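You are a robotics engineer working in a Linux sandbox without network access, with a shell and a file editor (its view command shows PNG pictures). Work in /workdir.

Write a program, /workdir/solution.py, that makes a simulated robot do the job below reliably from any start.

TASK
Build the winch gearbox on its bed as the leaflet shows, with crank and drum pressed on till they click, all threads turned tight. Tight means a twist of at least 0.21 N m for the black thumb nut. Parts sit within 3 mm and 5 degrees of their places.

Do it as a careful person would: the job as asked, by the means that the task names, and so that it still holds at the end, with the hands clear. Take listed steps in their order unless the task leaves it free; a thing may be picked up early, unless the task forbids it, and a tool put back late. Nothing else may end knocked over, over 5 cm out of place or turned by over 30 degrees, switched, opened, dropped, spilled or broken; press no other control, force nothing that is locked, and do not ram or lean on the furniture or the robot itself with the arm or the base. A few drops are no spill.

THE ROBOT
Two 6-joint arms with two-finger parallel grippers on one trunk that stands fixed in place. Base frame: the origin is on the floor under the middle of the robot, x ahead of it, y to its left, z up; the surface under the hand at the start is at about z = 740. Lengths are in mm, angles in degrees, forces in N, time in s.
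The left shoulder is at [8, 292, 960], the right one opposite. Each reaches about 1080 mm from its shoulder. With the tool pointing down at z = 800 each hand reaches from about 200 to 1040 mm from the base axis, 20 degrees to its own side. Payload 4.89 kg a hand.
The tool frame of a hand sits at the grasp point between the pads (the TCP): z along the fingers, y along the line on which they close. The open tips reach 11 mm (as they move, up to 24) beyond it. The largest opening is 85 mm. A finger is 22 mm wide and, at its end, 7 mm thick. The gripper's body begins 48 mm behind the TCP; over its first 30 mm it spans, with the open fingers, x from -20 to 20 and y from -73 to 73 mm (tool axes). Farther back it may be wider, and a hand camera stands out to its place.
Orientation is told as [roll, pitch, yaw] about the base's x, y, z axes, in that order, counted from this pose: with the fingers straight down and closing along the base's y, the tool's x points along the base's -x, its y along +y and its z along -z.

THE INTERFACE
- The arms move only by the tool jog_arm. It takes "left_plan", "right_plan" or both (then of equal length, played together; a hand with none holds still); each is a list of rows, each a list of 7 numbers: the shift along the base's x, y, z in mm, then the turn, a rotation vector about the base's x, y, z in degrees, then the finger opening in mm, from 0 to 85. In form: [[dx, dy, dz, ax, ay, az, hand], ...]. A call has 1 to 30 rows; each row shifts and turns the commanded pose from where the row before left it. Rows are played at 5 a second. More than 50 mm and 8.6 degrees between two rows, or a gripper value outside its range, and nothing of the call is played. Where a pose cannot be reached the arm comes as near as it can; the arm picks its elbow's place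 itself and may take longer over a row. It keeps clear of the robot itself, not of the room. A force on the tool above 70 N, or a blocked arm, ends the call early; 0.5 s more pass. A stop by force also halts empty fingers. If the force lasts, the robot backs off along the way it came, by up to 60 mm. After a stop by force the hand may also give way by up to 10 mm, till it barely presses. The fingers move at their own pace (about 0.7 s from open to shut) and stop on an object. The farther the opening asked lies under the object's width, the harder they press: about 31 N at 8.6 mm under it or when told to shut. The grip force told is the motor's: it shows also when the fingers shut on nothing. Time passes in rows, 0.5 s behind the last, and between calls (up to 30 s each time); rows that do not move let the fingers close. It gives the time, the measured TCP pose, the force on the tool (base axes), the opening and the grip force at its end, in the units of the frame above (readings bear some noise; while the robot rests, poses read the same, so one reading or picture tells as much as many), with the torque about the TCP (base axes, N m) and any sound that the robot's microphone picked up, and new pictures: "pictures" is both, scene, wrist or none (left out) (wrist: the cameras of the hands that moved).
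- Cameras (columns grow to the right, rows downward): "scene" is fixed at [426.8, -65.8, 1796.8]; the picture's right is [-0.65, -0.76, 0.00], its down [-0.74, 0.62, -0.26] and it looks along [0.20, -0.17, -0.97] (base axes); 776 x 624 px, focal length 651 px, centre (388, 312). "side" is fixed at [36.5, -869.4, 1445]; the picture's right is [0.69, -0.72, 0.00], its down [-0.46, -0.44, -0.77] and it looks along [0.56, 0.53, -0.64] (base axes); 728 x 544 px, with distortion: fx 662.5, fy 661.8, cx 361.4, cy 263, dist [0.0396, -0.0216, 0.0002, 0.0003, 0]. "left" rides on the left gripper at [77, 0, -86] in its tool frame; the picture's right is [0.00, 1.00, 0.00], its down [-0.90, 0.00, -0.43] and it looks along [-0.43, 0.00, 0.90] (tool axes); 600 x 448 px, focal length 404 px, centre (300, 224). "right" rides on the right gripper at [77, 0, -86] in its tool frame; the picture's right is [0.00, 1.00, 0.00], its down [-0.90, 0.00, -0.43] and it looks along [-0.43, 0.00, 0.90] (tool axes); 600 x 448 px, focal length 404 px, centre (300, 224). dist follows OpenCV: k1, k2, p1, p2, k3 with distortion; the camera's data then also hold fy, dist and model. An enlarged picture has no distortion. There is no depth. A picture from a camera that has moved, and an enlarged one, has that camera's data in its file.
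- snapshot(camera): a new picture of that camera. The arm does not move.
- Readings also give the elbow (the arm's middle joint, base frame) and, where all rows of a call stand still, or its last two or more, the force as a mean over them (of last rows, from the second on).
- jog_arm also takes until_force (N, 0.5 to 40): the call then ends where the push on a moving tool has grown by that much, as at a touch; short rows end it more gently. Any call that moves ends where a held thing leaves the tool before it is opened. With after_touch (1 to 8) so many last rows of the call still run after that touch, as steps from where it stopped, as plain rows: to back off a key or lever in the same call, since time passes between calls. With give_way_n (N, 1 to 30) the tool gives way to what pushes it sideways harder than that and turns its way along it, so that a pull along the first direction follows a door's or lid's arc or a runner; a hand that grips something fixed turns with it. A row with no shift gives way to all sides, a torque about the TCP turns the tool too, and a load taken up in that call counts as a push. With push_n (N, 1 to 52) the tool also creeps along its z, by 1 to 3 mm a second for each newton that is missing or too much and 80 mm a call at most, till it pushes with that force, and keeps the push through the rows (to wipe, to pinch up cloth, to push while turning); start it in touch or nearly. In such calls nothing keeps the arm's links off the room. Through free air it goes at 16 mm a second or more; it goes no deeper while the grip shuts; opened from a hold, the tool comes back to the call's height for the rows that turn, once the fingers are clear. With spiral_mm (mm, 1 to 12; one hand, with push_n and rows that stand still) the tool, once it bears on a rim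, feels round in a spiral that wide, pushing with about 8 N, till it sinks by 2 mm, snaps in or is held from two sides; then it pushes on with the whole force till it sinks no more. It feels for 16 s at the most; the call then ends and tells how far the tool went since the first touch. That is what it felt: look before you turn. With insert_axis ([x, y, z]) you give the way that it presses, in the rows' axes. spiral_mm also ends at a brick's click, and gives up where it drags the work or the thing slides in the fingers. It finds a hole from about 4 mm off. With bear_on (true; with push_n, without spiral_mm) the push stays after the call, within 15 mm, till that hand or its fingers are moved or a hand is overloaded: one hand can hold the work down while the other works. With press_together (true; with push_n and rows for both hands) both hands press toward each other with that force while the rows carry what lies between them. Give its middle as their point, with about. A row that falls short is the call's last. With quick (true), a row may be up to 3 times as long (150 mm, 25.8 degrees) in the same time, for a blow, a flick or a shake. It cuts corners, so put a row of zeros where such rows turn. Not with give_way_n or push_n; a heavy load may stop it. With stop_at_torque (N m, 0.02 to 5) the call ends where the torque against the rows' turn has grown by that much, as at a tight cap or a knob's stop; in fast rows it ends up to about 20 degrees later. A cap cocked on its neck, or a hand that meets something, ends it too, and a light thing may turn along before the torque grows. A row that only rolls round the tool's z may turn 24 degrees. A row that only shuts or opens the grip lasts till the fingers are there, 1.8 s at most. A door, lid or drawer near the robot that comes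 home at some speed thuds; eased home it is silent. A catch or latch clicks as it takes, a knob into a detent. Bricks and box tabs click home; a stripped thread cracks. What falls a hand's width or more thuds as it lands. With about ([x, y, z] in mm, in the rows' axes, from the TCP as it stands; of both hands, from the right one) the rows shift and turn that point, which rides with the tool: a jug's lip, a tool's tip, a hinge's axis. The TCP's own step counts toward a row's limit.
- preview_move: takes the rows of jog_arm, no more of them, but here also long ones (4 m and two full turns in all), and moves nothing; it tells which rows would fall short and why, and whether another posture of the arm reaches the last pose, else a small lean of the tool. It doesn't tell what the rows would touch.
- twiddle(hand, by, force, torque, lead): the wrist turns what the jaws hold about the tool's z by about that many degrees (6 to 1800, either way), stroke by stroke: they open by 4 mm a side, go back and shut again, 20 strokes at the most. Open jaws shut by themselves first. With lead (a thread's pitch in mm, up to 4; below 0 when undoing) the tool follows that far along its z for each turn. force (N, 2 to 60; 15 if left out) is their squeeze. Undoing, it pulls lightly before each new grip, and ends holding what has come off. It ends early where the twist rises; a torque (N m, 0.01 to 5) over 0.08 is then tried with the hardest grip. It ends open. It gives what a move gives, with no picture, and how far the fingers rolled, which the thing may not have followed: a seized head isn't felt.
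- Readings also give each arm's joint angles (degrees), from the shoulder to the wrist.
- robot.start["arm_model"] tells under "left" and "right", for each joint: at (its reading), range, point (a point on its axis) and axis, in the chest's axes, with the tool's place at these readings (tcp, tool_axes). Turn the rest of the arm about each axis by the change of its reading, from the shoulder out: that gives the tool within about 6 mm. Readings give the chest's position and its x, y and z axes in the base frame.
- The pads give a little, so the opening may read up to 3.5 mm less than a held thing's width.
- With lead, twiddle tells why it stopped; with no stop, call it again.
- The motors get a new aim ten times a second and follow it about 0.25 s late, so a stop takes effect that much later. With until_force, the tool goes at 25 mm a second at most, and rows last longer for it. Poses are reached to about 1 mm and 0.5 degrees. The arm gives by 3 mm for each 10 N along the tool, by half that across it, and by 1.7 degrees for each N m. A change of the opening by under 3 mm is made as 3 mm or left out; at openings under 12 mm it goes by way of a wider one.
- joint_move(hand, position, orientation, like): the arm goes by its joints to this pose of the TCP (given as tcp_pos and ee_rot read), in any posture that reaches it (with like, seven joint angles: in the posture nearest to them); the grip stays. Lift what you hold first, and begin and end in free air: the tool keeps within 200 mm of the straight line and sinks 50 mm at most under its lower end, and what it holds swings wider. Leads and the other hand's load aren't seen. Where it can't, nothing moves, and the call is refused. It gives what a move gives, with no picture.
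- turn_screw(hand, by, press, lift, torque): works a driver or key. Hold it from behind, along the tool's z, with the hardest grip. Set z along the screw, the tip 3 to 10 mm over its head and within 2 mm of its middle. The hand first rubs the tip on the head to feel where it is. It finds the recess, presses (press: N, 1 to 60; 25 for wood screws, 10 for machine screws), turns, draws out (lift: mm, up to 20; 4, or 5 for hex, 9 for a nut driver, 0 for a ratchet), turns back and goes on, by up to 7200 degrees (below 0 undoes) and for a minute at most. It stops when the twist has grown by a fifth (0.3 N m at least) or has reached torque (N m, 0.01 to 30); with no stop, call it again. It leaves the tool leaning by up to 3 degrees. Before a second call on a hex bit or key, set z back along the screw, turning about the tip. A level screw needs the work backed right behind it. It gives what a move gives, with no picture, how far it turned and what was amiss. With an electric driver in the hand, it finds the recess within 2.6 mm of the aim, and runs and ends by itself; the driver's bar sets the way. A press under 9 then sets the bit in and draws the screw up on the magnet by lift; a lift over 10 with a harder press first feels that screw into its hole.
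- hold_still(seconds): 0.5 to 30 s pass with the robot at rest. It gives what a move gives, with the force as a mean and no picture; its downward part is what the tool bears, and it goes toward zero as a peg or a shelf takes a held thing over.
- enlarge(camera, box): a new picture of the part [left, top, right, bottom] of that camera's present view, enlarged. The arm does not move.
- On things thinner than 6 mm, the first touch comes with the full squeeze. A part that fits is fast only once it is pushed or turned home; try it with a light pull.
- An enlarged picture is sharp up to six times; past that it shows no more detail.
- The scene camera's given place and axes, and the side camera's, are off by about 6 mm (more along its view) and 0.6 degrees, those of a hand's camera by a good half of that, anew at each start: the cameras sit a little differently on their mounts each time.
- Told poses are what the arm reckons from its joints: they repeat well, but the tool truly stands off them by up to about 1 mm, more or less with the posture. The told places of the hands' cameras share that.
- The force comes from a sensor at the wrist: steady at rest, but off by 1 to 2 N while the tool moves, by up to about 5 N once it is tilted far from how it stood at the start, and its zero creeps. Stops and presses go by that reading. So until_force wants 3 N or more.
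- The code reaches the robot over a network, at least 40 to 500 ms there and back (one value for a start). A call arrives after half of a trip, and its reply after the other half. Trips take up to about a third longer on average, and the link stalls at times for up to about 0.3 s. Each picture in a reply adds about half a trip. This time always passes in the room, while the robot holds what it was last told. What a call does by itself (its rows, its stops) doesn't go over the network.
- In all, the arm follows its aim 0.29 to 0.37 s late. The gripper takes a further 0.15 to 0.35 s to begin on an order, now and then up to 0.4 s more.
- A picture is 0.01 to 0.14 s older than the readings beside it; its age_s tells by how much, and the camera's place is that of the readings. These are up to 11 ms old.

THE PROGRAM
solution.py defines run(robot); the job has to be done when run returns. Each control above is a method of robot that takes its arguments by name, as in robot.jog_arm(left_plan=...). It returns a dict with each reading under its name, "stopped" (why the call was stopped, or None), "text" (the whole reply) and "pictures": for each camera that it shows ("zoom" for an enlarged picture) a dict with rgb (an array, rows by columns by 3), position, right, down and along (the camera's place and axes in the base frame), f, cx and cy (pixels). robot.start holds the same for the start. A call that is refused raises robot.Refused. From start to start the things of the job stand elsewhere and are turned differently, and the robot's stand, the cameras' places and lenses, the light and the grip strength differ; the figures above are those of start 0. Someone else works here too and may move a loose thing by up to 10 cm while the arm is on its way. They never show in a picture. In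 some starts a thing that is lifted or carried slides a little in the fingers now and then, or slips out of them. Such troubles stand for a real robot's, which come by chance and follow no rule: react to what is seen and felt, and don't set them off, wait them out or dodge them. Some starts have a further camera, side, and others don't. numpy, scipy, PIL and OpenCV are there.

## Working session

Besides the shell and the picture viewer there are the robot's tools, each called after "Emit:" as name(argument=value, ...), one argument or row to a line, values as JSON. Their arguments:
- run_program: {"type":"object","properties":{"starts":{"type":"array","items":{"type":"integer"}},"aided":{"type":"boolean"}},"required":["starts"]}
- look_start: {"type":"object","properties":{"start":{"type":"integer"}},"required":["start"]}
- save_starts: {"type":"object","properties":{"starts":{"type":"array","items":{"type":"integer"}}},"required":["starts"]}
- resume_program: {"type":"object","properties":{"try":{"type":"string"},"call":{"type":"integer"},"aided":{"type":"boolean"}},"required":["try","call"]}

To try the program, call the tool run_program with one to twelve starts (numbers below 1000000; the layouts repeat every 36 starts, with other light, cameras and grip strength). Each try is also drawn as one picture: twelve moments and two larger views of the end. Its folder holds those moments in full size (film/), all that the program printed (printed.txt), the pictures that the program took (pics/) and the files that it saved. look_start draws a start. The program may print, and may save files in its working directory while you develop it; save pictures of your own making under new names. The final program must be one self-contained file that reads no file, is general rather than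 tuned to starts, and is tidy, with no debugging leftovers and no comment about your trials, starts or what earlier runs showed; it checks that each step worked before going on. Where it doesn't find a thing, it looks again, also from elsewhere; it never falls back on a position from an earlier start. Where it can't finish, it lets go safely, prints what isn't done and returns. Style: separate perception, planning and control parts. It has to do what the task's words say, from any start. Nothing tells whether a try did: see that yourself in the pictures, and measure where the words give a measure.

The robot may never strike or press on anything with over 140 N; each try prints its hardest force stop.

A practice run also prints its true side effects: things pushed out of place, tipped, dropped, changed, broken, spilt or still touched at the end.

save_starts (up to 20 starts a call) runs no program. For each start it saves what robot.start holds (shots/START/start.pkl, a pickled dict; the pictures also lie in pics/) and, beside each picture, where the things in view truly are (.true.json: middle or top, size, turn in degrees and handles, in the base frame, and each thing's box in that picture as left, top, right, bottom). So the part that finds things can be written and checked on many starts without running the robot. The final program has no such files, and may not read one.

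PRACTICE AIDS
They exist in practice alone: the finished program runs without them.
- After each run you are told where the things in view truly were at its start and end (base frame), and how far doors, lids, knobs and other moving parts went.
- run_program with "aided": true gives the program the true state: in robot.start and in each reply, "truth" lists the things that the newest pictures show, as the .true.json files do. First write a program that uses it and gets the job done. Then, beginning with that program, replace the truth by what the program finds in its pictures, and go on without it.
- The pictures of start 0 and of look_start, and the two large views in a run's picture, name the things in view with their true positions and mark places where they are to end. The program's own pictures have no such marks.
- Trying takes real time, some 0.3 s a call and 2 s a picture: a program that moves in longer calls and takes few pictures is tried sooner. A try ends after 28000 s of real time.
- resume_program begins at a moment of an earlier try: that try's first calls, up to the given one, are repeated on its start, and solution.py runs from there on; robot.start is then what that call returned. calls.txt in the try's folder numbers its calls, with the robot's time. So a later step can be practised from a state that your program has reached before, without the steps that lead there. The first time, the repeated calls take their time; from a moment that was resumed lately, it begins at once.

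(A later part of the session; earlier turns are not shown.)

```bash
cd /workdir; cat src/22_find.py src/24_fallen.py
```

```text
# ======================================================================================
# Perception: flat things, in maps of the bench seen from above
# ======================================================================================

class Chart:
    """Several views laid over each other on level planes of a part of the bench."""

    def __init__(self, views, low, high, step=2.0):
        self.views, self.low, self.step = views, np.array(low[:2], float), step
        self.xs, self.ys = (np.arange(a, b, step) for a, b in zip(low[:2], high[:2]))

    def layer(self, picture_of, z):
        """The mean over the views of picture_of(view) at that height, and where any view sees it."""
        points = grid(self.xs, self.ys, [z]).reshape(len(self.xs), len(self.ys), 3)
        weights = [view.sample(view.clear, points) for view in self.views]
        total = sum(w * view.sample(picture_of(view), points) for w, view in zip(weights, self.views))
        weight = sum(weights)
        return (total / np.maximum(weight, 1e-3)).astype(np.float32), (weight > 0.5).astype(np.float32)

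    def colour(self, name, z):
        return self.layer(lambda view: view.colour(name), z)

    def mean(self, layer, bodies, yaw, unseen):
        """At every place, the layer's mean under the bodies' footprint turned by yaw."""
        values, seen = layer
        half = int(max(np.linalg.norm(body[:, :2], axis=1).max() for body in bodies) / self.step) + 2
        kernel = np.zeros((2 * half + 1, 2 * half + 1), np.uint8)
        for body in bodies:
            corners = Pose.level([0, 0, 0], yaw)(body)[:, 1::-1] / self.step + half
            cv2.fillConvexPoly(kernel, cv2.convexHull(np.round(corners * 16).astype(np.int32)), 1, shift=4)
        filled = (values - unseen) * seen
        return cv2.filter2D(filled, -1, np.float32(kernel / kernel.sum()), borderType=cv2.BORDER_CONSTANT) + unseen

    def best(self, score_at, yaws, z):
        """The level pose with the highest score; score_at(yaw) gives a map of scores."""
        top = (-np.inf, None)
        for yaw in yaws:
            scores = score_at(yaw)
            i, j = np.unravel_index(np.argmax(scores), scores.shape)
            if scores[i, j] > top[0]:
                top = (float(scores[i, j]), Pose.level([self.xs[i], self.ys[j], z], yaw))
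        return top[1], top[0]


def patch(x0, x1, y0, y1):
    return box([x0, y0, 0], [x1, y1, 0])


def frame_around(half_x, half_y, gap=2.0, width=6.0):
    x, y = half_x + gap, half_y + gap
    return [patch(-x, x, y, y + width), patch(-x, x, -y - width, -y),
            patch(x, x + width, -y, y), patch(-x - width, -x, -y, y)]


def find_bed(views, table):
    """The bed by its dark plate and its yellow and green bushes; x runs from CRANK to DRUM."""
    chart = Chart(views, [250, -800], [1150, 300], 3.0)
    plate = chart.colour("slate", table + PLATE_TOP)
    yellow, teal = (chart.colour(name, table + BUSH_TOP) for name in ("yellow", "teal"))

    def score(yaw):
        bushes = np.minimum(chart.mean(yellow, [circle(9, x=SHAFTS[0])], yaw, 0),
                            chart.mean(teal, [circle(9, x=SHAFTS[3])], yaw, 0))
        return bushes + chart.mean(plate, [patch(-134, 134, -40, 40)], yaw, 0.3)

    pose, _ = chart.best(score, np.arange(-180, 180, 3), table)
    pose, quality = chart.best(score, pose.yaw + np.arange(-3, 3.1, 0.5), table)
    return pose if quality > 0.9 else None


def find_leaflets(views, bed):
    """The leaflets that stand behind the bed, by the white margin along their front edge."""
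    chart = Chart(views, bed.at + [80, -700, 0], bed.at + [420, 1100, 0], 3.0)
    paper, wood = (chart.colour(name, bed.at[2]) for name in ("paper", "wood"))
    free, found = np.ones((len(chart.xs), len(chart.ys)), np.float32), []

    def score(yaw):
        ends = [patch(0, 12, 214, 240), patch(0, 12, -240, -214)]
        return free * (chart.mean(paper, [patch(2, 9, -208, 208)], yaw, 0.45)
                       + chart.mean(wood, [patch(-12, -3, -208, 208)], yaw, 0.6)
                       + 0.3 * chart.mean(wood, ends, yaw, 0.6))

    for _ in range(2):
        pose, quality = chart.best(score, np.arange(-16, 17, 1.0), bed.at[2])
        if quality > 1.55:
            found.append(Thing(LEAFLET, pose))
            free[:, np.abs(chart.ys - pose.at[1]) < 420] = 0
    return found


def find_clutter(views, bed):
    """Boxes round the neighbour's red tray and orange model."""
    chart = Chart(views, bed.at + [-330, 380, 0], bed.at + [230, 900, 0], 4.0)
    found = []
    for colour, height, margin in (("red", 36.0, 4.0), ("orange", 112.0, 12.0)):
        mask = (chart.colour(colour, bed.at[2] + height - 4)[0] > 0.6).astype(np.uint8)
        _, _, stats, _ = cv2.connectedComponentsWithStats(cv2.morphologyEx(mask, cv2.MORPH_OPEN, np.ones((3, 3))))
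        for j, i, dj, di, area in stats[1:]:
            if area * chart.step ** 2 > 1500:
                low = [chart.xs[i] - margin, chart.ys[j] - margin, 0]
                high = [chart.xs[i + di - 1] + margin, chart.ys[j + dj - 1] + margin, height + margin]
                found.append(Thing(Kind("clutter", colour, [box(low, high)]), Pose.level(UP * bed.at[2])))
    return found


def find_bridge(chart, z):
    """The bridge lying level with its underside at z."""
    grey = chart.colour("grey", z + BRIDGE.height)

    def score(yaw):
        return chart.mean(grey, [patch(-122, 122, -13, 13)], yaw, 0.3) - chart.mean(grey, frame_around(124, 15), yaw, 0.3)

    pose, _ = chart.best(score, np.arange(-180, 0, 4), z)
    pose, quality = chart.best(score, pose.yaw + np.arange(-3, 3.1, 1), z)
    return pose if quality > 0.5 else None


def find_rack(chart, table, axles):
    """The rack by its light top and the ends of so many axles in it."""
    top, ends = table + RACK.height, table + RACK_FLOOR + AXLE.height
    light = chart.layer(lambda view: np.log(view.rgb[..., 0] + 0.02), top)
    level = float(np.median(light[0][light[1] > 0]))
    wood, steel = chart.colour("wood", top), chart.colour("steel", ends)
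    dots = chart.mean(steel, [circle(2.5)], 0, 0) - 1.5 * chart.mean(steel, frame_around(5, 5, 1, 3), 0, 0)
    dots = (cv2.dilate(np.clip(dots, 0, 0.5), np.ones((3, 3))), steel[1])

    def score(yaw):
        inside = [patch(-60, 60, -16, 16)]
        contrast = chart.mean(light, inside, yaw, level) - chart.mean(light, frame_around(62, 18, 1, 5), yaw, level)
        heads = chart.mean(dots, [circle(1.0, x=x) for x in RACK_SLOTS], yaw, 0)
        return (np.minimum(contrast, 0.35) + heads * 2 / max(axles, 2)) * (chart.mean(wood, inside, yaw, 0.5) > 0.7)

    pose, _ = chart.best(score, np.arange(-180, 0, 4), table)
    pose, quality = chart.best(score, pose.yaw + np.arange(-3, 3.1, 1), table)
    return pose if quality > 0.3 else None


# ======================================================================================
# Perception: small parts, by their outlines
# ======================================================================================

def match_outline(view, kind, pose, reach):
    """Shifts the pose by up to `reach` so that the part's outline covers its colour best.
    The score is the colour's share inside the outline less its share just outside."""
    bodies = Thing(kind, pose).painted()
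    middle = np.vstack(bodies).mean(0)
    scale, pixels = view.scale(middle), view.project(np.vstack(bodies))
    rim, shift = max(int(3.5 * scale), 2), int(reach * scale) + 1
    (left, top), (right, bottom) = pixels.min(0).astype(int) - rim - 1, pixels.max(0).astype(int) + rim + 3
    if right - left > 1500 or bottom - top > 1500:
        return pose, 0.0
    inside = view.outline(bodies, (left, top, right, bottom))
    around = cv2.dilate(inside, disc(rim)) - inside
    size, origin = (right - left + 2 * shift, bottom - top + 2 * shift), np.float32([[1, 0, shift - left], [0, 1, shift - top]])
    seen, colour = (cv2.warpAffine(image, origin, size) for image in (view.clear, view.colour(kind.colour)))
    colour = seen * (cv2.morphologyEx(colour, cv2.MORPH_CLOSE, disc(4 * scale)) if kind.colour not in PALE else colour)
    shares = []
    for mask in (inside, around):
        mask = np.float32(mask / max(mask.sum(), 1))
        visible = cv2.matchTemplate(seen, mask, cv2.TM_CCORR)
        shares.append(cv2.matchTemplate(colour, mask, cv2.TM_CCORR) / np.maximum(visible, 0.75))
    _, score, _, place = cv2.minMaxLoc(shares[0] - shares[1])
    moved = view.on_plane(view.project(middle) + place - shift, middle[2])
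    return pose.shifted(moved - middle), float(score)


def colour_spots(view, kind):
    """Pixels in the middle of patches of the part's colour that are about its size."""
    radius = min(np.linalg.norm(kind.bodies[0][0, :2]), 15.0)
    size = radius * view.bench_scale()
    colour = view.clear * view.colour(kind.colour)
    dense = cv2.GaussianBlur(colour, (0, 0), 0.8 * size) - cv2.GaussianBlur(colour, (0, 0), 2.5 * size)
    peaks = (dense >= cv2.dilate(dense, np.ones((int(2 * size) + 1,) * 2))) & (dense > 0.1)
    rows, columns = np.nonzero(peaks)
    return np.column_stack([columns, rows])[np.argsort(-dense[rows, columns])[:8]]


def find_upright(view, kind, table):
    """Places in this view where such a part may stand, with their scores."""
    found = []
    for pixel in colour_spots(view, kind):
        pose = Pose.level(view.on_plane(pixel, table + kind.height / 2) - UP * kind.height / 2)
        for turns, reach in ((np.arange(0, 360, 20), 14), (np.arange(-12, 13, 4), 3)):
            pose, score = max((match_outline(view, kind, pose @ Pose.level([0, 0, 0], turn), reach)
                               for turn in (turns if kind.period else [0])), key=lambda match: match[1])
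        if score > 0.55:
            found.append((score, Thing(kind, pose)))
    return found


def find_parts(views, wanted, table):
    """The best places for so many standing parts of each kind, no two on one spot."""
    matches = [match for kind in wanted for view in views for match in find_upright(view, kind, table)]
    found = []
    for _, thing in sorted(matches, key=lambda match: -match[0]):
        apart = all(np.linalg.norm((other.pose.at - thing.pose.at)[:2]) > 24 for other in found)
        if apart and sum(other.kind is thing.kind for other in found) < wanted[thing.kind]:
            found.append(thing)
    return found


def find_bare_spots(chart, table):
    """Places with bare bench top all round."""
    wood, seen = chart.colour("wood", table)
    size = 2 * int(45 / chart.step) + 1
    bare = cv2.blur(wood * seen, (size, size), borderType=cv2.BORDER_CONSTANT) > 0.88
    return grid(chart.xs[::6], chart.ys[::6], [table])[bare[::6, ::6].ravel()]


def sight(view, thing, others):
    """The exact pose of a standing thing that was seen about there before; None if it is gone."""
    kind = thing.kind
    shape = AXLE_END if kind is AXLE else kind
    pose, score = match_outline(view.less_misleading(others, Thing(shape, thing.pose)), shape, thing.pose, 12)
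    for guess, reach in [(pose, 3.0)] * (score > 0.4) + [(thing.pose, 8.0)]:
        pose, support = fit_rings(view, kind.rings, guess, reach, kind.period > 0)
        if support > 0.55:
            return pose
    return None
# ======================================================================================
# Perception: parts that were moved or have fallen, in any pose
# ======================================================================================

def colour_patches(view, shape, z):
    """Patches of the shape's colour that could be it, at about that height: the pixel in the middle
    of each, and by what factor its area is off."""
    usual = ConvexHull(np.vstack(shape.painted or shape.bodies)).area / 4
    mask = cv2.morphologyEx(np.uint8(view.colour(shape.colour) > 0.5), cv2.MORPH_CLOSE, disc(1.5 * view.bench_scale()))
    _, _, stats, middles = cv2.connectedComponentsWithStats(mask * np.uint8(view.clear))
    shares = [area / view.scale(view.on_plane(middle, z)) ** 2 / usual for area, middle in zip(stats[1:, 4], middles[1:])]
    return [(middle, max(share, 1 / share)) for middle, share in zip(middles[1:], shares) if 0.15 < share < 2.6]


def likely_places(views, kind, table, near, examined):
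    """Where else than at the examined places the views show something like the part, best first.
    A standing axle mirrors the bench and shows only its end."""
    ranked, places = [], []
    for shape, z in [(kind, table + 12)] + [(AXLE_END, table + AXLE.height)] * (kind is AXLE):
        for view in views:
            for pixel, odd in colour_patches(view, shape, z):
                place = view.on_plane(pixel, z)
                if all(np.linalg.norm(place - other) > 20 for other in examined):
                    ranked.append((np.linalg.norm(place - near) + 60 * odd, place))
    for _, place in sorted(ranked, key=lambda item: item[0]):
        if all(np.linalg.norm(place - other) > 35 for other in places):
            places.append(place)
    return places


def triangulate(views, shape, near):
    """The point near this one at which the rays to patches of the shape's colour meet; None if they don't."""
    planes, sums = [], []
    for view in views:
        patches = [(np.linalg.norm(view.on_plane(pixel, near[2]) - near) + 8 * odd, pixel)
                   for pixel, odd in colour_patches(view, shape, near[2])]
        if patches:
            ray = view.on_plane(min(patches, key=lambda patch: patch[0])[1], near[2]) - view.camera.at
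            planes.append(np.eye(3) - np.outer(ray, ray) / (ray @ ray))
            sums.append(planes[-1] @ view.camera.at)
    point = np.linalg.solve(sum(planes) + 0.003 * np.eye(3), sum(sums) + 0.003 * near)
    return point if len(planes) > 1 and np.linalg.norm(point - near) < 80 else None


class Silhouettes:
    """Fits a part's outline to its colour round a point in several views."""

    def __init__(self, views, kind, point):
        self.views, self.kind, self.bodies, self.sights = views, kind, kind.painted or kind.bodies, []
        self.middle = np.vstack(self.bodies).mean(0)
        self.radius = np.linalg.norm(np.vstack(self.bodies) - self.middle, axis=1).max()
        for view in views:
            pixel, half = view.project(point), (self.radius + 14) * view.scale(point)
            (left, top), (right, bottom) = (np.clip(pixel + d, 0, view.shape[::-1]).astype(int) for d in (-half, half))
            if right > left and bottom > top:
                colour, clear = (image[top:bottom, left:right] for image in (view.colour(kind.colour), view.clear))
                colour = clear * cv2.morphologyEx(colour, cv2.MORPH_CLOSE, disc(2 * view.scale(point)))
                self.sights.append((view, (left, top, right, bottom), colour.copy(), clear.copy(), colour.sum()))

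    def overlap(self, pose):
        """What outline and colour have in common, as a share of what either covers."""
        common, either = 0.0, 1.0
        for view, window, colour, clear, area in self.sights:
            mask = view.outline([pose(body) for body in self.bodies], window)
            both = colour[mask > 0].sum()
            common, either = common + both, either + area + clear[mask > 0].sum() - both
        return common / either

    def marks(self, pose):
        """How well the marks on its ends bear the pose out; the outline hardly tells which way up a part is."""
        evidence = 0.0
        for end, sign in ((pose, 1), (flipped(self.kind, pose), -1 if self.kind.plain_top else 1)):
            for view in self.views:
                sight_line = view.camera.at - end.at
                facing = -end.axes[:, 2] @ sight_line / np.linalg.norm(sight_line)
                dark, light = (view.sample(view.rgb, end(circle(radius))).mean() + 0.01 for radius in self.kind.mark)
                if facing > 0.25 and view.sample(view.clear, end(circle(max(self.kind.mark)))).mean() > 0.7:
                    evidence += sign * facing * (0.8 - min(dark / light, 1.2))
        return 0.0 if self.kind.reversible else evidence / len(self.views)

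    def centred(self, point, axes):
        return Pose(point - axes @ self.middle, axes)

    def overturned(self, pose):
        return self.centred(pose(self.middle), flipped(self.kind, pose).axes)

    def polish(self, pose, freedoms):
        """Nudges the pose ever more finely along these of the shifts and turns."""
        moves = (np.eye(6) * np.repeat([1, np.degrees(1.5 / self.radius)], 3))[freedoms]
        best = self.overlap(pose)
        for size in (4, 2, 1, 0.5):
            before = -1.0
            while best > before:
                before = best
                for move in size * np.vstack([moves, -moves]):
                    trial = self.centred(pose(self.middle) + move[:3], turned(move[3:]) @ pose.axes)
                    best, pose = max((best, pose), (self.overlap(trial), trial), key=lambda option: option[0])
        return pose

    def laid(self, pose, levels):
        """The pose turned on to the face that points down most nearly, and put on the nearest level."""
        corners = np.vstack(self.kind.bodies)
        normals = ConvexHull(pose(corners)).equations[:, :3]
        turn = Rotation.align_vectors(-UP, normals[np.argmin(normals[:, 2])])[0].as_matrix()
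        pose = self.centred(pose(self.middle), turn @ pose.axes)
        bottom = pose(corners)[:, 2].min()
        return pose.shifted(UP * (min(levels, key=lambda level: abs(level - bottom)) - bottom))

    def fit(self, point, levels):
        """The likeliest pose; lying flat on one of the levels counts in its favour."""
        turns = np.arange(0, self.kind.period or 1, 30)
        angles = [(turn, tilt, yaw) for turn in turns for tilt in range(0, 181, 18)
                  for yaw in np.linspace(0, 360, 1 + int(19 * np.sin(np.radians(tilt))), endpoint=False)]
        trials = [self.centred(point, axes) for axes in Rotation.from_euler("zyz", angles, degrees=True).as_matrix()]
        starts = []
        for pose in sorted(trials, key=self.overlap, reverse=True):
            if len(starts) < 6 and all(self.angle(pose, other) > 40 for other in starts):
                starts.append(pose)
        free = [self.polish(pose, range(6)) for pose in starts]
        free.append(self.polish(self.overturned(max(free, key=self.overlap)), range(6)))
        free = [self.overturned(pose) if self.kind.reversible and pose.axes[2, 2] < 0 else pose for pose in free]
        options = [(pose, 0.0) for pose in free] + [(self.polish(self.laid(pose, levels), [0, 1, 5]), 0.04) for pose in free]
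        return max(options, key=lambda option: self.overlap(option[0]) + 0.3 * self.marks(option[0]) + option[1])[0]

    def angle(self, a, b):
        cosines = (a.axes * b.axes).sum(0)[[0, 2] if self.kind.period else [2]]
        return np.degrees(np.arccos(np.clip((np.abs(cosines) if self.kind.reversible else cosines).min(), -1, 1)))


def find_standing_axle(views, near, table, known):
    """An axle that stands on the bench or on the bed's plate near that point, by the edges of its end."""
    views = [view.less([thing for thing in known if thing.kind.colour in ("steel", "glint")], 1.0) for view in views]
    rows = grid(np.arange(-30, 30.1), np.arange(-30, 30.1), [0], [0])
    for level in (table, table + PLATE_TOP):
        edges = Rings(AXLE.rings, Pose(np.append(near[:2], level)))
        row = rows[np.argmax(sum(edges.score(view, rows, 0.8) for view in views))]
        row = climb(lambda rows: sum(edges.score(view, rows) for view in views), row, [0.4, 0.4, 0, 0], rounds=2)
        if np.mean([edges.support(view, row) for view in views]) > 0.5:
            return Thing(AXLE, edges.moved(row))
    return None


def find_pose(views, kind, near, known, levels_at):
    """The part of this kind near that point, however it lies; None if there is none.
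    levels_at(point) gives the heights of what it could lie on, the bench first."""
    def cleared(point):
        rough = Thing(kind, Pose(point - UP * kind.height / 2))
        return [view.less_misleading(known, rough) for view in views]

    table = levels_at(near)[0]
    standing_axle = kind is AXLE and find_standing_axle(views, near, table, known)
    if standing_axle:
        return standing_axle
    near = np.append(near[:2], table + 12)
    point = triangulate(cleared(near), kind, near)
    if point is None:
        return None
    outlines = Silhouettes(cleared(point), kind, point)
    pose = outlines.fit(point, levels_at(point) + [table + REST.height] * (kind is BRIDGE))
    if outlines.overlap(pose) < 0.47:
        return None
    return Thing(kind, pose if kind.period else pose @ Pose.level([0, 0, 0], bearing(pose.axes[2])))


def find_again(views, thing, others, levels_at):
    """The pose of a thing that may have been pushed or toppled."""
    for view in views if thing.upright else ():
        pose = sight(view, thing, others)
        if pose:
            return pose
    return (find_pose(views, thing.kind, thing.middle, others, levels_at) or thing).pose
```

```bash
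cd /workdir; cat src/30_plan.py
```

```text
# ======================================================================================
# Planning: reach and room
# ======================================================================================

TIGHT, EASY, WIDE = 2.5, 7.0, 13.0    # sideways margins round obstacles
HEADROOM = 10.0                       # kept over obstacles on the way
TRAVEL_HEIGHT = 62.0                  # over the bench, where no loose part stands higher
CARRY_HEIGHT = 8.0                    # the same for a held part, which should not have far to fall
CLIMB = 0.8                           # the slope on which a way rises to an obstacle
BACK_OFF = 75.0                       # from a grip to the place from which the hand looks at it
RELEASE_GAP = 10.0                    # by which the fingers open to let go
DROP_HEIGHT = 3.0                     # from which a part may settle on the bench
DOME = np.vstack([-UP, circle(0.6, -0.8, 8), circle(0.92, -0.38, 12)])


def arm_posture(hand, stances):
    """For each stance: how much reach the arm has to spare (below 0 where it can't take it), points along
    its wrist and forearm, and the yaw that the stance has when the last joint stays within its range."""
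    axes = tool_axes(stances)
    wrist = stances[:, :3] - HAND_LENGTH * axes[:, :, 2] - SHOULDERS[hand]
    swing = np.arcsin(np.clip(WRIST_OFFSETS[hand] / np.hypot(wrist[:, 0], wrist[:, 1]), -1, 1))
    azimuth = np.degrees(np.arctan2(wrist[:, 1], wrist[:, 0]) - swing)
    side = heading(azimuth + 90)
    pivot = np.cross(axes[:, :, 2], side)
    bend = np.linalg.norm(pivot, axis=1, keepdims=True)
    pivot /= np.maximum(bend, 1e-6)
    knuckle = wrist - WRIST_LINK * pivot
    cuff = knuckle - WRIST_OFFSETS[hand] * side
    span = np.linalg.norm(cuff, axis=1, keepdims=True)
    along = (UPPER_ARM ** 2 - FOREARM ** 2 + span ** 2) / (2 * span)
    elbow = (along * cuff + np.sqrt(np.maximum(UPPER_ARM ** 2 - along ** 2, 0)) * np.cross(cuff, side)) / span
    twist = np.degrees(np.arctan2((pivot * axes[:, :, 1]).sum(1), -(pivot * axes[:, :, 0]).sum(1)))
    apart = [np.linalg.norm((wrist + SHOULDERS[hand] - place[OTHER[hand]][:3])[:, :2], axis=1) - room
             for place, room in ((SHOULDERS, 300), (PARKED, 210))]
    spare = np.min([813 - span[:, 0], span[:, 0] - 210, 300 * (bend[:, 0] - 0.35), 3 * (168 - np.abs(twist)),
                    (cuff * heading(azimuth)).sum(1) - 120, *apart], 0)
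    links = np.stack([knuckle, (knuckle + cuff) / 2] + [cuff + t * (elbow - cuff) for t in (0, 0.2, 0.4, 0.6)], 1)
    return spare, links + SHOULDERS[hand], azimuth - twist + wrapped(stances[:, YAW] - azimuth + twist)


def unwound(hand, stance):
    return np.append(stance[:YAW], arm_posture(hand, np.array([stance], float))[2])


def backed_off(stances, by):
    stances = np.array(stances, float)
    stances[..., :3] -= by * tool_axes(stances)[..., 2]
    return stances


def between(start, goal):
    """Stances closely spaced on the straight way."""
    count = int(max(np.linalg.norm((goal - start)[:3]) / 12, np.linalg.norm((goal - start)[3:]) / 5)) + 2
    return np.linspace(start, goal, count)


def surface_points(bodies, spacing):
    points = []
    for body in bodies:
        hull, n = ConvexHull(body), int(np.ptp(body, axis=0).max() / spacing) + 1
        weights = np.array([(i, j, n - i - j) for i in range(n + 1) for j in range(n + 1 - i)]) / n
        dense = (weights @ body[hull.simplices]).reshape(-1, 3)
        points += [body[hull.vertices], dense[np.unique(np.round(dense / spacing), axis=0, return_index=True)[1]]]
    return np.vstack(points)


@cache
def finger_points(opening):
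    bodies = finger_bodies(opening)
    return np.vstack([surface_points(bodies[:2], 7), surface_points(bodies[2:], 13)])


@cache
def wrist_points():
    return surface_points(WRIST_BODIES, 22)


@cache
def part_points(kind):
    return surface_points(kind.bodies, 10)


class Relief:
    """The height of all that stands on the bench, on a grid."""
    LOW, STEP, SHAPE = np.array([0.0, -1200.0]), 2.0, (800, 1200)

    def __init__(self, table, things):
        self.table, self.heights, self._grown = table, np.full(self.SHAPE, table, np.float32), {}
        for thing in things:
            for body in thing.bodies():
                self._add(body)

    def _cells(self, points):
        cells = np.rint((points[..., :2] - self.LOW) / self.STEP).astype(int)
        return np.clip(cells[..., 0], 0, self.SHAPE[0] - 1), np.clip(cells[..., 1], 0, self.SHAPE[1] - 1)

    def _add(self, body):
        (i0, i1), (j0, j1) = self._cells(np.array([body.min(0), body.max(0)]))
        places = self.LOW + self.STEP * grid(np.arange(i0, i1 + 1), np.arange(j0, j1 + 1))
        faces = ConvexHull(body).equations
        slopes = np.where(np.abs(faces[:, 2]) < 1e-6, 1e-6, faces[:, 2])
        limits = -(places @ faces[:, :2].T + faces[:, 3]) / slopes
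        top, bottom = limits[:, slopes > 0].min(1), limits[:, slopes < 0].max(1)
        window = self.heights[i0:i1 + 1, j0:j1 + 1]
        window[:] = np.maximum(window, np.where(top >= bottom, top, -np.inf).reshape(window.shape))

    def under(self, points, margin):
        """The greatest height within the margin round each point."""
        if margin not in self._grown:
            cells = np.arange(-int(margin / self.STEP), int(margin / self.STEP) + 1) * self.STEP
            self._grown[margin] = cv2.dilate(self.heights, np.uint8(np.hypot(cells, cells[:, None]) <= margin + 0.5))
        return self._grown[margin][self._cells(points)]

    def levels(self, point):
        """The heights on which something at this point could lie, the bench first."""
        return sorted({self.table, *np.round(self.under(point + circle(10), 0), 1)})

    def drop(self, thing):
        """How far the thing could sink; below 0 if it stands in or close by something."""
        points = thing.pose(part_points(thing.kind))
        return (points[:, 2] - self.under(points, EASY)).min()

    def gap(self, stances, points, margin, floor=0.0):
        """For each stance, how far the tool with these points of its frame could still sink."""
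        placed = points @ tool_axes(stances).swapaxes(1, 2) + stances[:, None, :3]
        return (placed[..., 2] - np.maximum(self.under(placed, margin), self.table + floor)).min(1)

    def arm_gap(self, hand, stances, margin):
        """The same for wrist, hand camera and forearm."""
        links = (arm_posture(hand, stances)[1][:, :, None] + 56 * DOME).reshape(len(stances), -1, 3)
        return np.minimum((links[..., 2] - self.under(links, margin)).min(1), self.gap(stances, wrist_points(), margin))

    def open_tracks(self, start, goal, area):
        """Pairs of turning points for ways that keep within the area and pass over few things, best first."""
        def cost(a, b):
            points = a[..., None, :] + np.linspace(0, 1, 40)[:, None] * (b - a)[..., None, :]
            risky = sum(self.under(points, margin) > self.table + 1 for margin in (WIDE, 2 * WIDE, 3 * WIDE))
            outside = ((points < area[0]) | (points > area[1]))[..., :2].any(-1)
            return np.linalg.norm(b - a, axis=-1) * (1 + (2 * risky + 6 * outside).mean(-1))

        start, goal = start[:3], np.append(goal[:2], start[2])
        firsts = np.vstack([start, grid(*(np.arange(a, b, 35) for a, b in zip(area[0][:2], area[1][:2])), start[2:])])
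        seconds = np.vstack([goal, goal + circle(100, count=16)])
        totals = cost(start, firsts)[:, None] + cost(firsts[:, None], seconds) + cost(seconds, goal)
        return [(firsts[k // len(seconds)], seconds[k % len(seconds)]) for k in np.argsort(totals, axis=None)[:60:3]]

    def route(self, hand, start, goal, points, area=None):
        """Stances that lead from start to goal clear of everything. For a held part give the area:
        it then goes low and over bare bench as far as it can."""
        start, goal = unwound(hand, start), unwound(hand, goal)
        near = np.append(start[:3] + goal[:3] + SHOULDERS[hand] * [0.5, 0.5, 0], start[3:] + goal[3:]) / [2.5, 2.5, 2, 2, 2, 2]
        detours = [[], [np.append(start[:3], goal[3:])], [np.append(goal[:3], start[3:])], [near],
                   [np.append(near[:3], start[3:]), np.append(near[:3], goal[3:])]]
        if area is not None:
            low = np.array([*goal[:2], min(start[2], goal[2]), *goal[3:]])
            detours = [[np.append(first, start[3:]), np.append(second, goal[3:]), low]
                       for first, second in self.open_tracks(start, goal, area)] + detours
        best = (-25.0, None)
        for margin, detour in itertools.product((WIDE, EASY), detours):
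            corners = [start, *detour] + ([] if len(detour) == 3 else [goal])
            track = np.vstack([between(a, b) for a, b in zip(corners, corners[1:])])
            gap = np.minimum(self.gap(track, points, margin, TRAVEL_HEIGHT if area is None else CARRY_HEIGHT),
                             self.arm_gap(hand, track, margin))
            run = np.append(0, np.cumsum(np.linalg.norm(np.diff(track, axis=0) * [1, 1, 0, 2, 2, 2], axis=1)))
            ramps = track[:, 2] - gap + HEADROOM - CLIMB * np.maximum(np.abs(run[:, None] - run) - 12, 0)
            track[:, 2] = np.maximum(track[:, 2], ramps.max(1))
            best = max(best, (arm_posture(hand, track)[0].min(), [*track, goal]), key=lambda option: option[0])
            if best[0] > 0:
                break
        if not best[1]:
            raise Trouble(f"no free way for the {hand} hand")
        return best[1]

    def viewpoint(self, hand, target, distance, yaw, slant):
        """A stance from which the hand camera sees the target over the finger tips, as nearly as
        can be from that distance, towards that yaw and that far from straight down."""
        aim = CAMERA_TILT / 2
        options = grid(aim - slant + np.arange(-48, 25, 6), yaw + np.arange(-180, 180, 15), distance * np.array([1, 1.25, 1.6, 2]))
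        stances = np.column_stack([np.zeros((len(options), 4)), options[:, :2]])
        axes = tool_axes(stances)
        rays = axes @ [-np.sin(np.radians(aim)), 0, np.cos(np.radians(aim))]
        stances[:, :3] = target - options[:, 2:] * rays - axes @ CAMERA_AT
        costs = (np.abs(options[:, 0] - aim + slant) + 0.5 * np.abs(options[:, 1] - yaw) + 40 * (options[:, 2] / distance))
        usable = (arm_posture(hand, stances)[0] > 5) & (np.abs(options[:, 0]) < 50)
        for k in np.flatnonzero(usable)[np.argsort(costs[usable])]:
            stance = stances[k:k + 1]
            if min(self.gap(stance, finger_points(FULL_OPENING), WIDE, TRAVEL_HEIGHT),
                   self.arm_gap(hand, stance, WIDE)) > HEADROOM:
                return stance[0], costs[k]
        return None, np.inf


# ======================================================================================
# Planning: how to take a part and where to put it
# ======================================================================================

@dataclass(eq=False)
class Grip:
    tool: Pose      # in the part's frame
    width: float
    exact: bool     # whether it holds the part truly enough to put it in
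    cost: float


@dataclass
class Transfer:
    hand: str
    source: Pose    # of the part
    grip: Grip
    opening: float
    goal: Pose      # of the part
    seats: bool     # whether the goal is its seat

    def stances(self):
        return list(stances_for([self.source, self.goal], self.grip.tool))


@cache
def part_faces(kind):
    return [ConvexHull(body).equations for body in kind.bodies]


def fingers_clear(kind, tool, width):
    """Whether the fingers can close to that width without touching the part before."""
    fingers = tool(np.vstack([finger_points(width + gap) for gap in (4, 12, 24)]))
    return all((fingers @ faces[:, :3].T + faces[:, 3]).max(1).min() > 1 for faces in part_faces(kind))


@cache
def girth_grips(kind, steepest):
    """All ways in which the pads can hold the part across its axis, best first.
    The fingers come from at most `steepest` off that axis."""
    tilts = [(lean, 0) for lean in np.arange(-180, 180, 7.5) if abs(lean) <= steepest]
    tilts += [(0, roll) for roll in (-24, -18, -12, -6, 6, 12, 18, 24) if kind.period]
    rises, grips = (0, 3, -3, 4.5, 6, 10, -7) + (14, 18, 23) * (steepest > 90), []
    for (rank, girth), (lean, roll), side in itertools.product(enumerate(kind.girths), tilts, kind.sides):
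        axes, depth = tool_axes([0, 0, 0, roll, lean, side]), tip_depth(girth.width)
        frame = Pose.level([girth.x, 0, 0], side)
        flanks = frame(grid([0], [-girth.width / 2, girth.width / 2], np.linspace(girth.low, girth.high, 41)))
        corner = PAD_HALF_WIDTH * abs(axes[2, 0]) + girth.width / 2 * abs(axes[2, 1])
        for offset, rise in itertools.product(np.linspace(-9, 9, 9 if girth.width < 12 else 5), rises):
            tool = Pose(frame([offset, 0, girth.tips + rise + corner]) - depth * axes[:, 2], axes)
            tool = tool.shifted(axes[:, 1] * tool.inverse()(flanks.mean(0))[1])
            x, _, z = tool.inverse()(flanks).T
            covered = (np.abs(x) <= PAD_HALF_WIDTH - 1) & (z <= depth - 0.5 * abs(axes[2, 0])) & (z >= depth - PAD_LENGTH)
            bite = covered.reshape(2, -1).mean(1).min() * (girth.high - girth.low)
            if bite >= (2 if kind is BRIDGE else 3.5) and fingers_clear(kind, tool, girth.width):
                wanting = max(min(girth.high - max(girth.low, girth.tips), 10) - bite, 0)
                cost = (abs(lean) + 3 * abs(roll) + min(abs(wrapped(side, 180)), 30) + abs(rise) + offset ** 2 / 4
                        + 3 * wanting + 20 * rank)
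                squares_it = not roll or (kind is BRIDGE and abs(roll) <= 12 and bite >= 7.5)
                grips.append(Grip(tool, girth.width, not rank and bite >= 3.5 and squares_it, cost))
    return sorted(grips, key=lambda grip: grip.cost)


@cache
def end_grips(kind):
    """The ways to hold a lying part by its two ends."""
    grips = []
    for turn, offset, bite in itertools.product(range(90, 450, 30 if kind.period else 180), (0, -5, 5, -8, 8, -10, 10), (2.5, 6)):
        axes = tool_axes([0, 0, 0, 90, 0, turn])
        tool = Pose(UP * kind.height / 2 + axes @ [offset, 0, bite - tip_depth(kind.height)], axes)
        if fingers_clear(kind, tool, kind.height):
            grips.append(Grip(tool, kind.height, False, 3 * abs(offset) - bite))
    return sorted(grips, key=lambda grip: grip.cost)


def stances_for(poses, tool):
    return np.array([stance_of(pose @ tool) for pose in poses])


def alike(kind, pose):
    """The poses in which the part looks just as in this one."""
    ends = [pose] + [flipped(kind, pose)] * bool(kind.reversible and pose.axes[2, 2] < 0.7)
    return [end @ Pose.level([0, 0, 0], turn) for end in ends for turn in np.arange(0, 360, kind.period or 15)]


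def stance_costs(relief, hand, stances, width, opening, lift, margin=TIGHT):
    """How awkward it is to grip or let go in each stance, with room for that lift; infinite where
    it cannot be done."""
    costs = np.full(len(stances), np.inf)
    usable = np.flatnonzero(tool_axes(stances)[:, 2, 2] < -0.42)
    if len(usable):
        moved = [stances[usable], backed_off(stances[usable], BACK_OFF), raised(stances[usable], lift)]
        spare = np.full(len(stances), -1.0)
        spare[usable] = arm_posture(hand, np.vstack(moved))[0].reshape(3, -1).min(0)
        usable = np.flatnonzero(spare > 0)
    for apart, back in ((opening, 0), (width, 0), (opening, 25), (opening, 50), (opening, BACK_OFF)):
        if len(usable):
            placed = backed_off(stances[usable], back)
            usable = usable[(relief.gap(placed, finger_points(apart), margin) > 0.4) & (relief.arm_gap(hand, placed, EASY) > 5)]
    if len(usable):
        cramped = sum(relief.gap(stances[usable], finger_points(opening), wider) < 0.4 for wider in (EASY, WIDE))
        cramped += relief.arm_gap(hand, stances[usable], WIDE) < 2 * HEADROOM
        costs[usable] = 15 * cramped + np.maximum(12 - spare[usable], 0) + 0.5 * np.abs(stances[usable, ROLL])
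    return costs


def shunning(stances, failed):
    """Extra costs for the stances that are like those in which something went wrong before."""
    offsets = stances[:, None] - np.reshape(failed, (-1, 6))
    offsets[..., YAW] = wrapped(offsets[..., YAW])
    return 30 * np.exp(-np.linalg.norm(offsets, axis=-1) / 30).sum(1)


def free_spots(relief, spots, near):
    """Of these bare spots, some with room all round and within easy reach of the right hand."""
    reach = np.linalg.norm((spots - SHOULDERS["right"])[:, :2], axis=1)
    spots = spots[(reach > 400) & (reach < 820) & (relief.under(spots, 52) <= relief.table + 1)]
    spots, chosen = spots[np.argsort(np.linalg.norm(spots - near, axis=1))], []
    for spot in spots:
        if all(np.linalg.norm(spot - other) > 45 for other in chosen):
            chosen.append(spot)
    return chosen[:25]


def standing(kind, spots, attitudes, relief):
    """Poses of the part on the bench at these spots, tilted in one of these ways, in which it touches nothing."""
    points, poses = part_points(kind), []
    for spot, axes, yaw in itertools.product(spots, attitudes, np.arange(0, 360, 30)):
        pose = Pose(np.zeros(3), turned(UP * yaw) @ axes)
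        pose = pose.shifted(spot - pose(UP * kind.height / 2) * [1, 1, 0] - UP * pose(points)[:, 2].min())
        if relief.under(pose(points), WIDE).max() <= relief.table + 1:
            poses.append(pose)
    return poses


def handy(relief, kind, poses):
    """Of these poses of a lying part, those in which the right hand can take it at a slant from its
    top end, as it must to stand it up."""
    stances = np.array([[*pose(UP * kind.height / 2) + 30 * UP, 0, lean, bearing(pose.axes[:, 2]) + turn]
                        for pose in poses for lean, turn in ((48, 0), (-48, 180))]).reshape(-1, 6)
    costs = stance_costs(relief, "right", stances, 0, 40, 70).reshape(-1, 2).min(1)
    return [pose for pose, cost in zip(poses, costs) if cost < 10] or poses


def destinations(relief, thing, seat_pose, spots):
    """Where the thing may go next, best first: whether that is its seat, its poses there, the grips
    for it, and the room that the fingers need. A part that cannot be stood up in one go is set down
    leaning, so that it tips the rest of the way, or else brought into the open as it lies."""
    kind = thing.kind
    if thing.upright or kind is AXLE:
        yield True, alike(kind, seat_pose), [grip for grip in girth_grips(kind, 60 if kind is AXLE else 23) if grip.exact], TIGHT
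    near = free_spots(relief, spots, thing.middle)
    if kind is AXLE:
        grips, goals = girth_grips(kind, 120), handy(relief, kind, standing(kind, near, [turned([0, 90, 0])], relief))
    elif thing.upright:
        grips, goals = girth_grips(kind, 60), standing(kind, near, [np.eye(3)], relief)
    else:
        grips, goals = girth_grips(kind, 180), handy(relief, kind, standing(kind, near, [thing.pose.axes], relief))
        for tilt in (0, 15, 35, 55, 70, 90):
            if tilt < max(thing.tilt - 40, 1):
                attitudes = [turned(tilt * heading(turn + 90)) for turn in np.arange(0, (tilt and kind.period) or 1, 90)]
                yield False, standing(kind, near[:6], attitudes, relief), grips, TIGHT
    for margin in (TIGHT, 0.0):
        yield False, goals, grips, margin
        yield False, goals, end_grips(kind), margin


def plan_transfer(relief, thing, seat_pose, spots, yaw_now, failed):
    """The easiest way to bring the thing to its seat with the right hand, or else with either hand
    to a handier place; None if there is none. It shuns the stances that have failed, and never picks
    from one that has failed twice."""
    sources = alike(thing.kind, thing.pose)

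    @cache
    def picks_with(grip, hand, opening, margin):
        picks, lift = stances_for(sources, grip.tool), 70 if thing.kind is AXLE else 45
        shunned = shunning(picks, failed)
        shunned[shunned > 50] = np.inf
        return picks, stance_costs(relief, hand, picks, grip.width, opening, lift, margin) + shunned

    for seats, goals, grips, margin in destinations(relief, thing, seat_pose, spots):
        best = (np.inf, None)
        for grip, hand, gap in itertools.product(grips if goals else [], ["right"] + ["left"] * (not seats), (22, 10)):
            cost = grip.cost + 25 * (hand == "left") + 20 * (gap < 22)
            if cost >= best[0]:
                continue
            picks, pick_costs = picks_with(grip, hand, grip.width + gap, margin)
            if cost + pick_costs.min() >= best[0]:
                continue
            places = raised(stances_for(goals, grip.tool), 0 if seats else DROP_HEIGHT)
            place_costs = stance_costs(relief, hand, places, grip.width, grip.width + RELEASE_GAP, 70) + shunning(places, failed)
            place_costs += 0.02 * np.linalg.norm(places[:, :3] - thing.middle, axis=1) * (not seats)
            pick_yaws, place_yaws = arm_posture(hand, picks)[2], arm_posture(hand, places)[2]
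            totals = (cost + (pick_costs + 0.02 * np.abs(pick_yaws - yaw_now))[:, None] + place_costs
                      + 0.04 * np.abs(pick_yaws[:, None] - place_yaws))
            i, j = np.unravel_index(np.argmin(totals), totals.shape)
            if totals[i, j] < best[0]:
                best = (totals[i, j], Transfer(hand, sources[i], grip, grip.width + gap, goals[j], seats))
        if best[1]:
            return best[1]
    return None


def settled_hold(measured, grip):
    """The part's pose in the tool frame once the pads have centred and squared it."""
    error = measured @ grip
    lean = Rotation.from_matrix(error.axes).as_rotvec(degrees=True)[1]
    return Pose(error.at * [1, 0, 1], turned([0, lean, 0])) @ grip.inverse()
```

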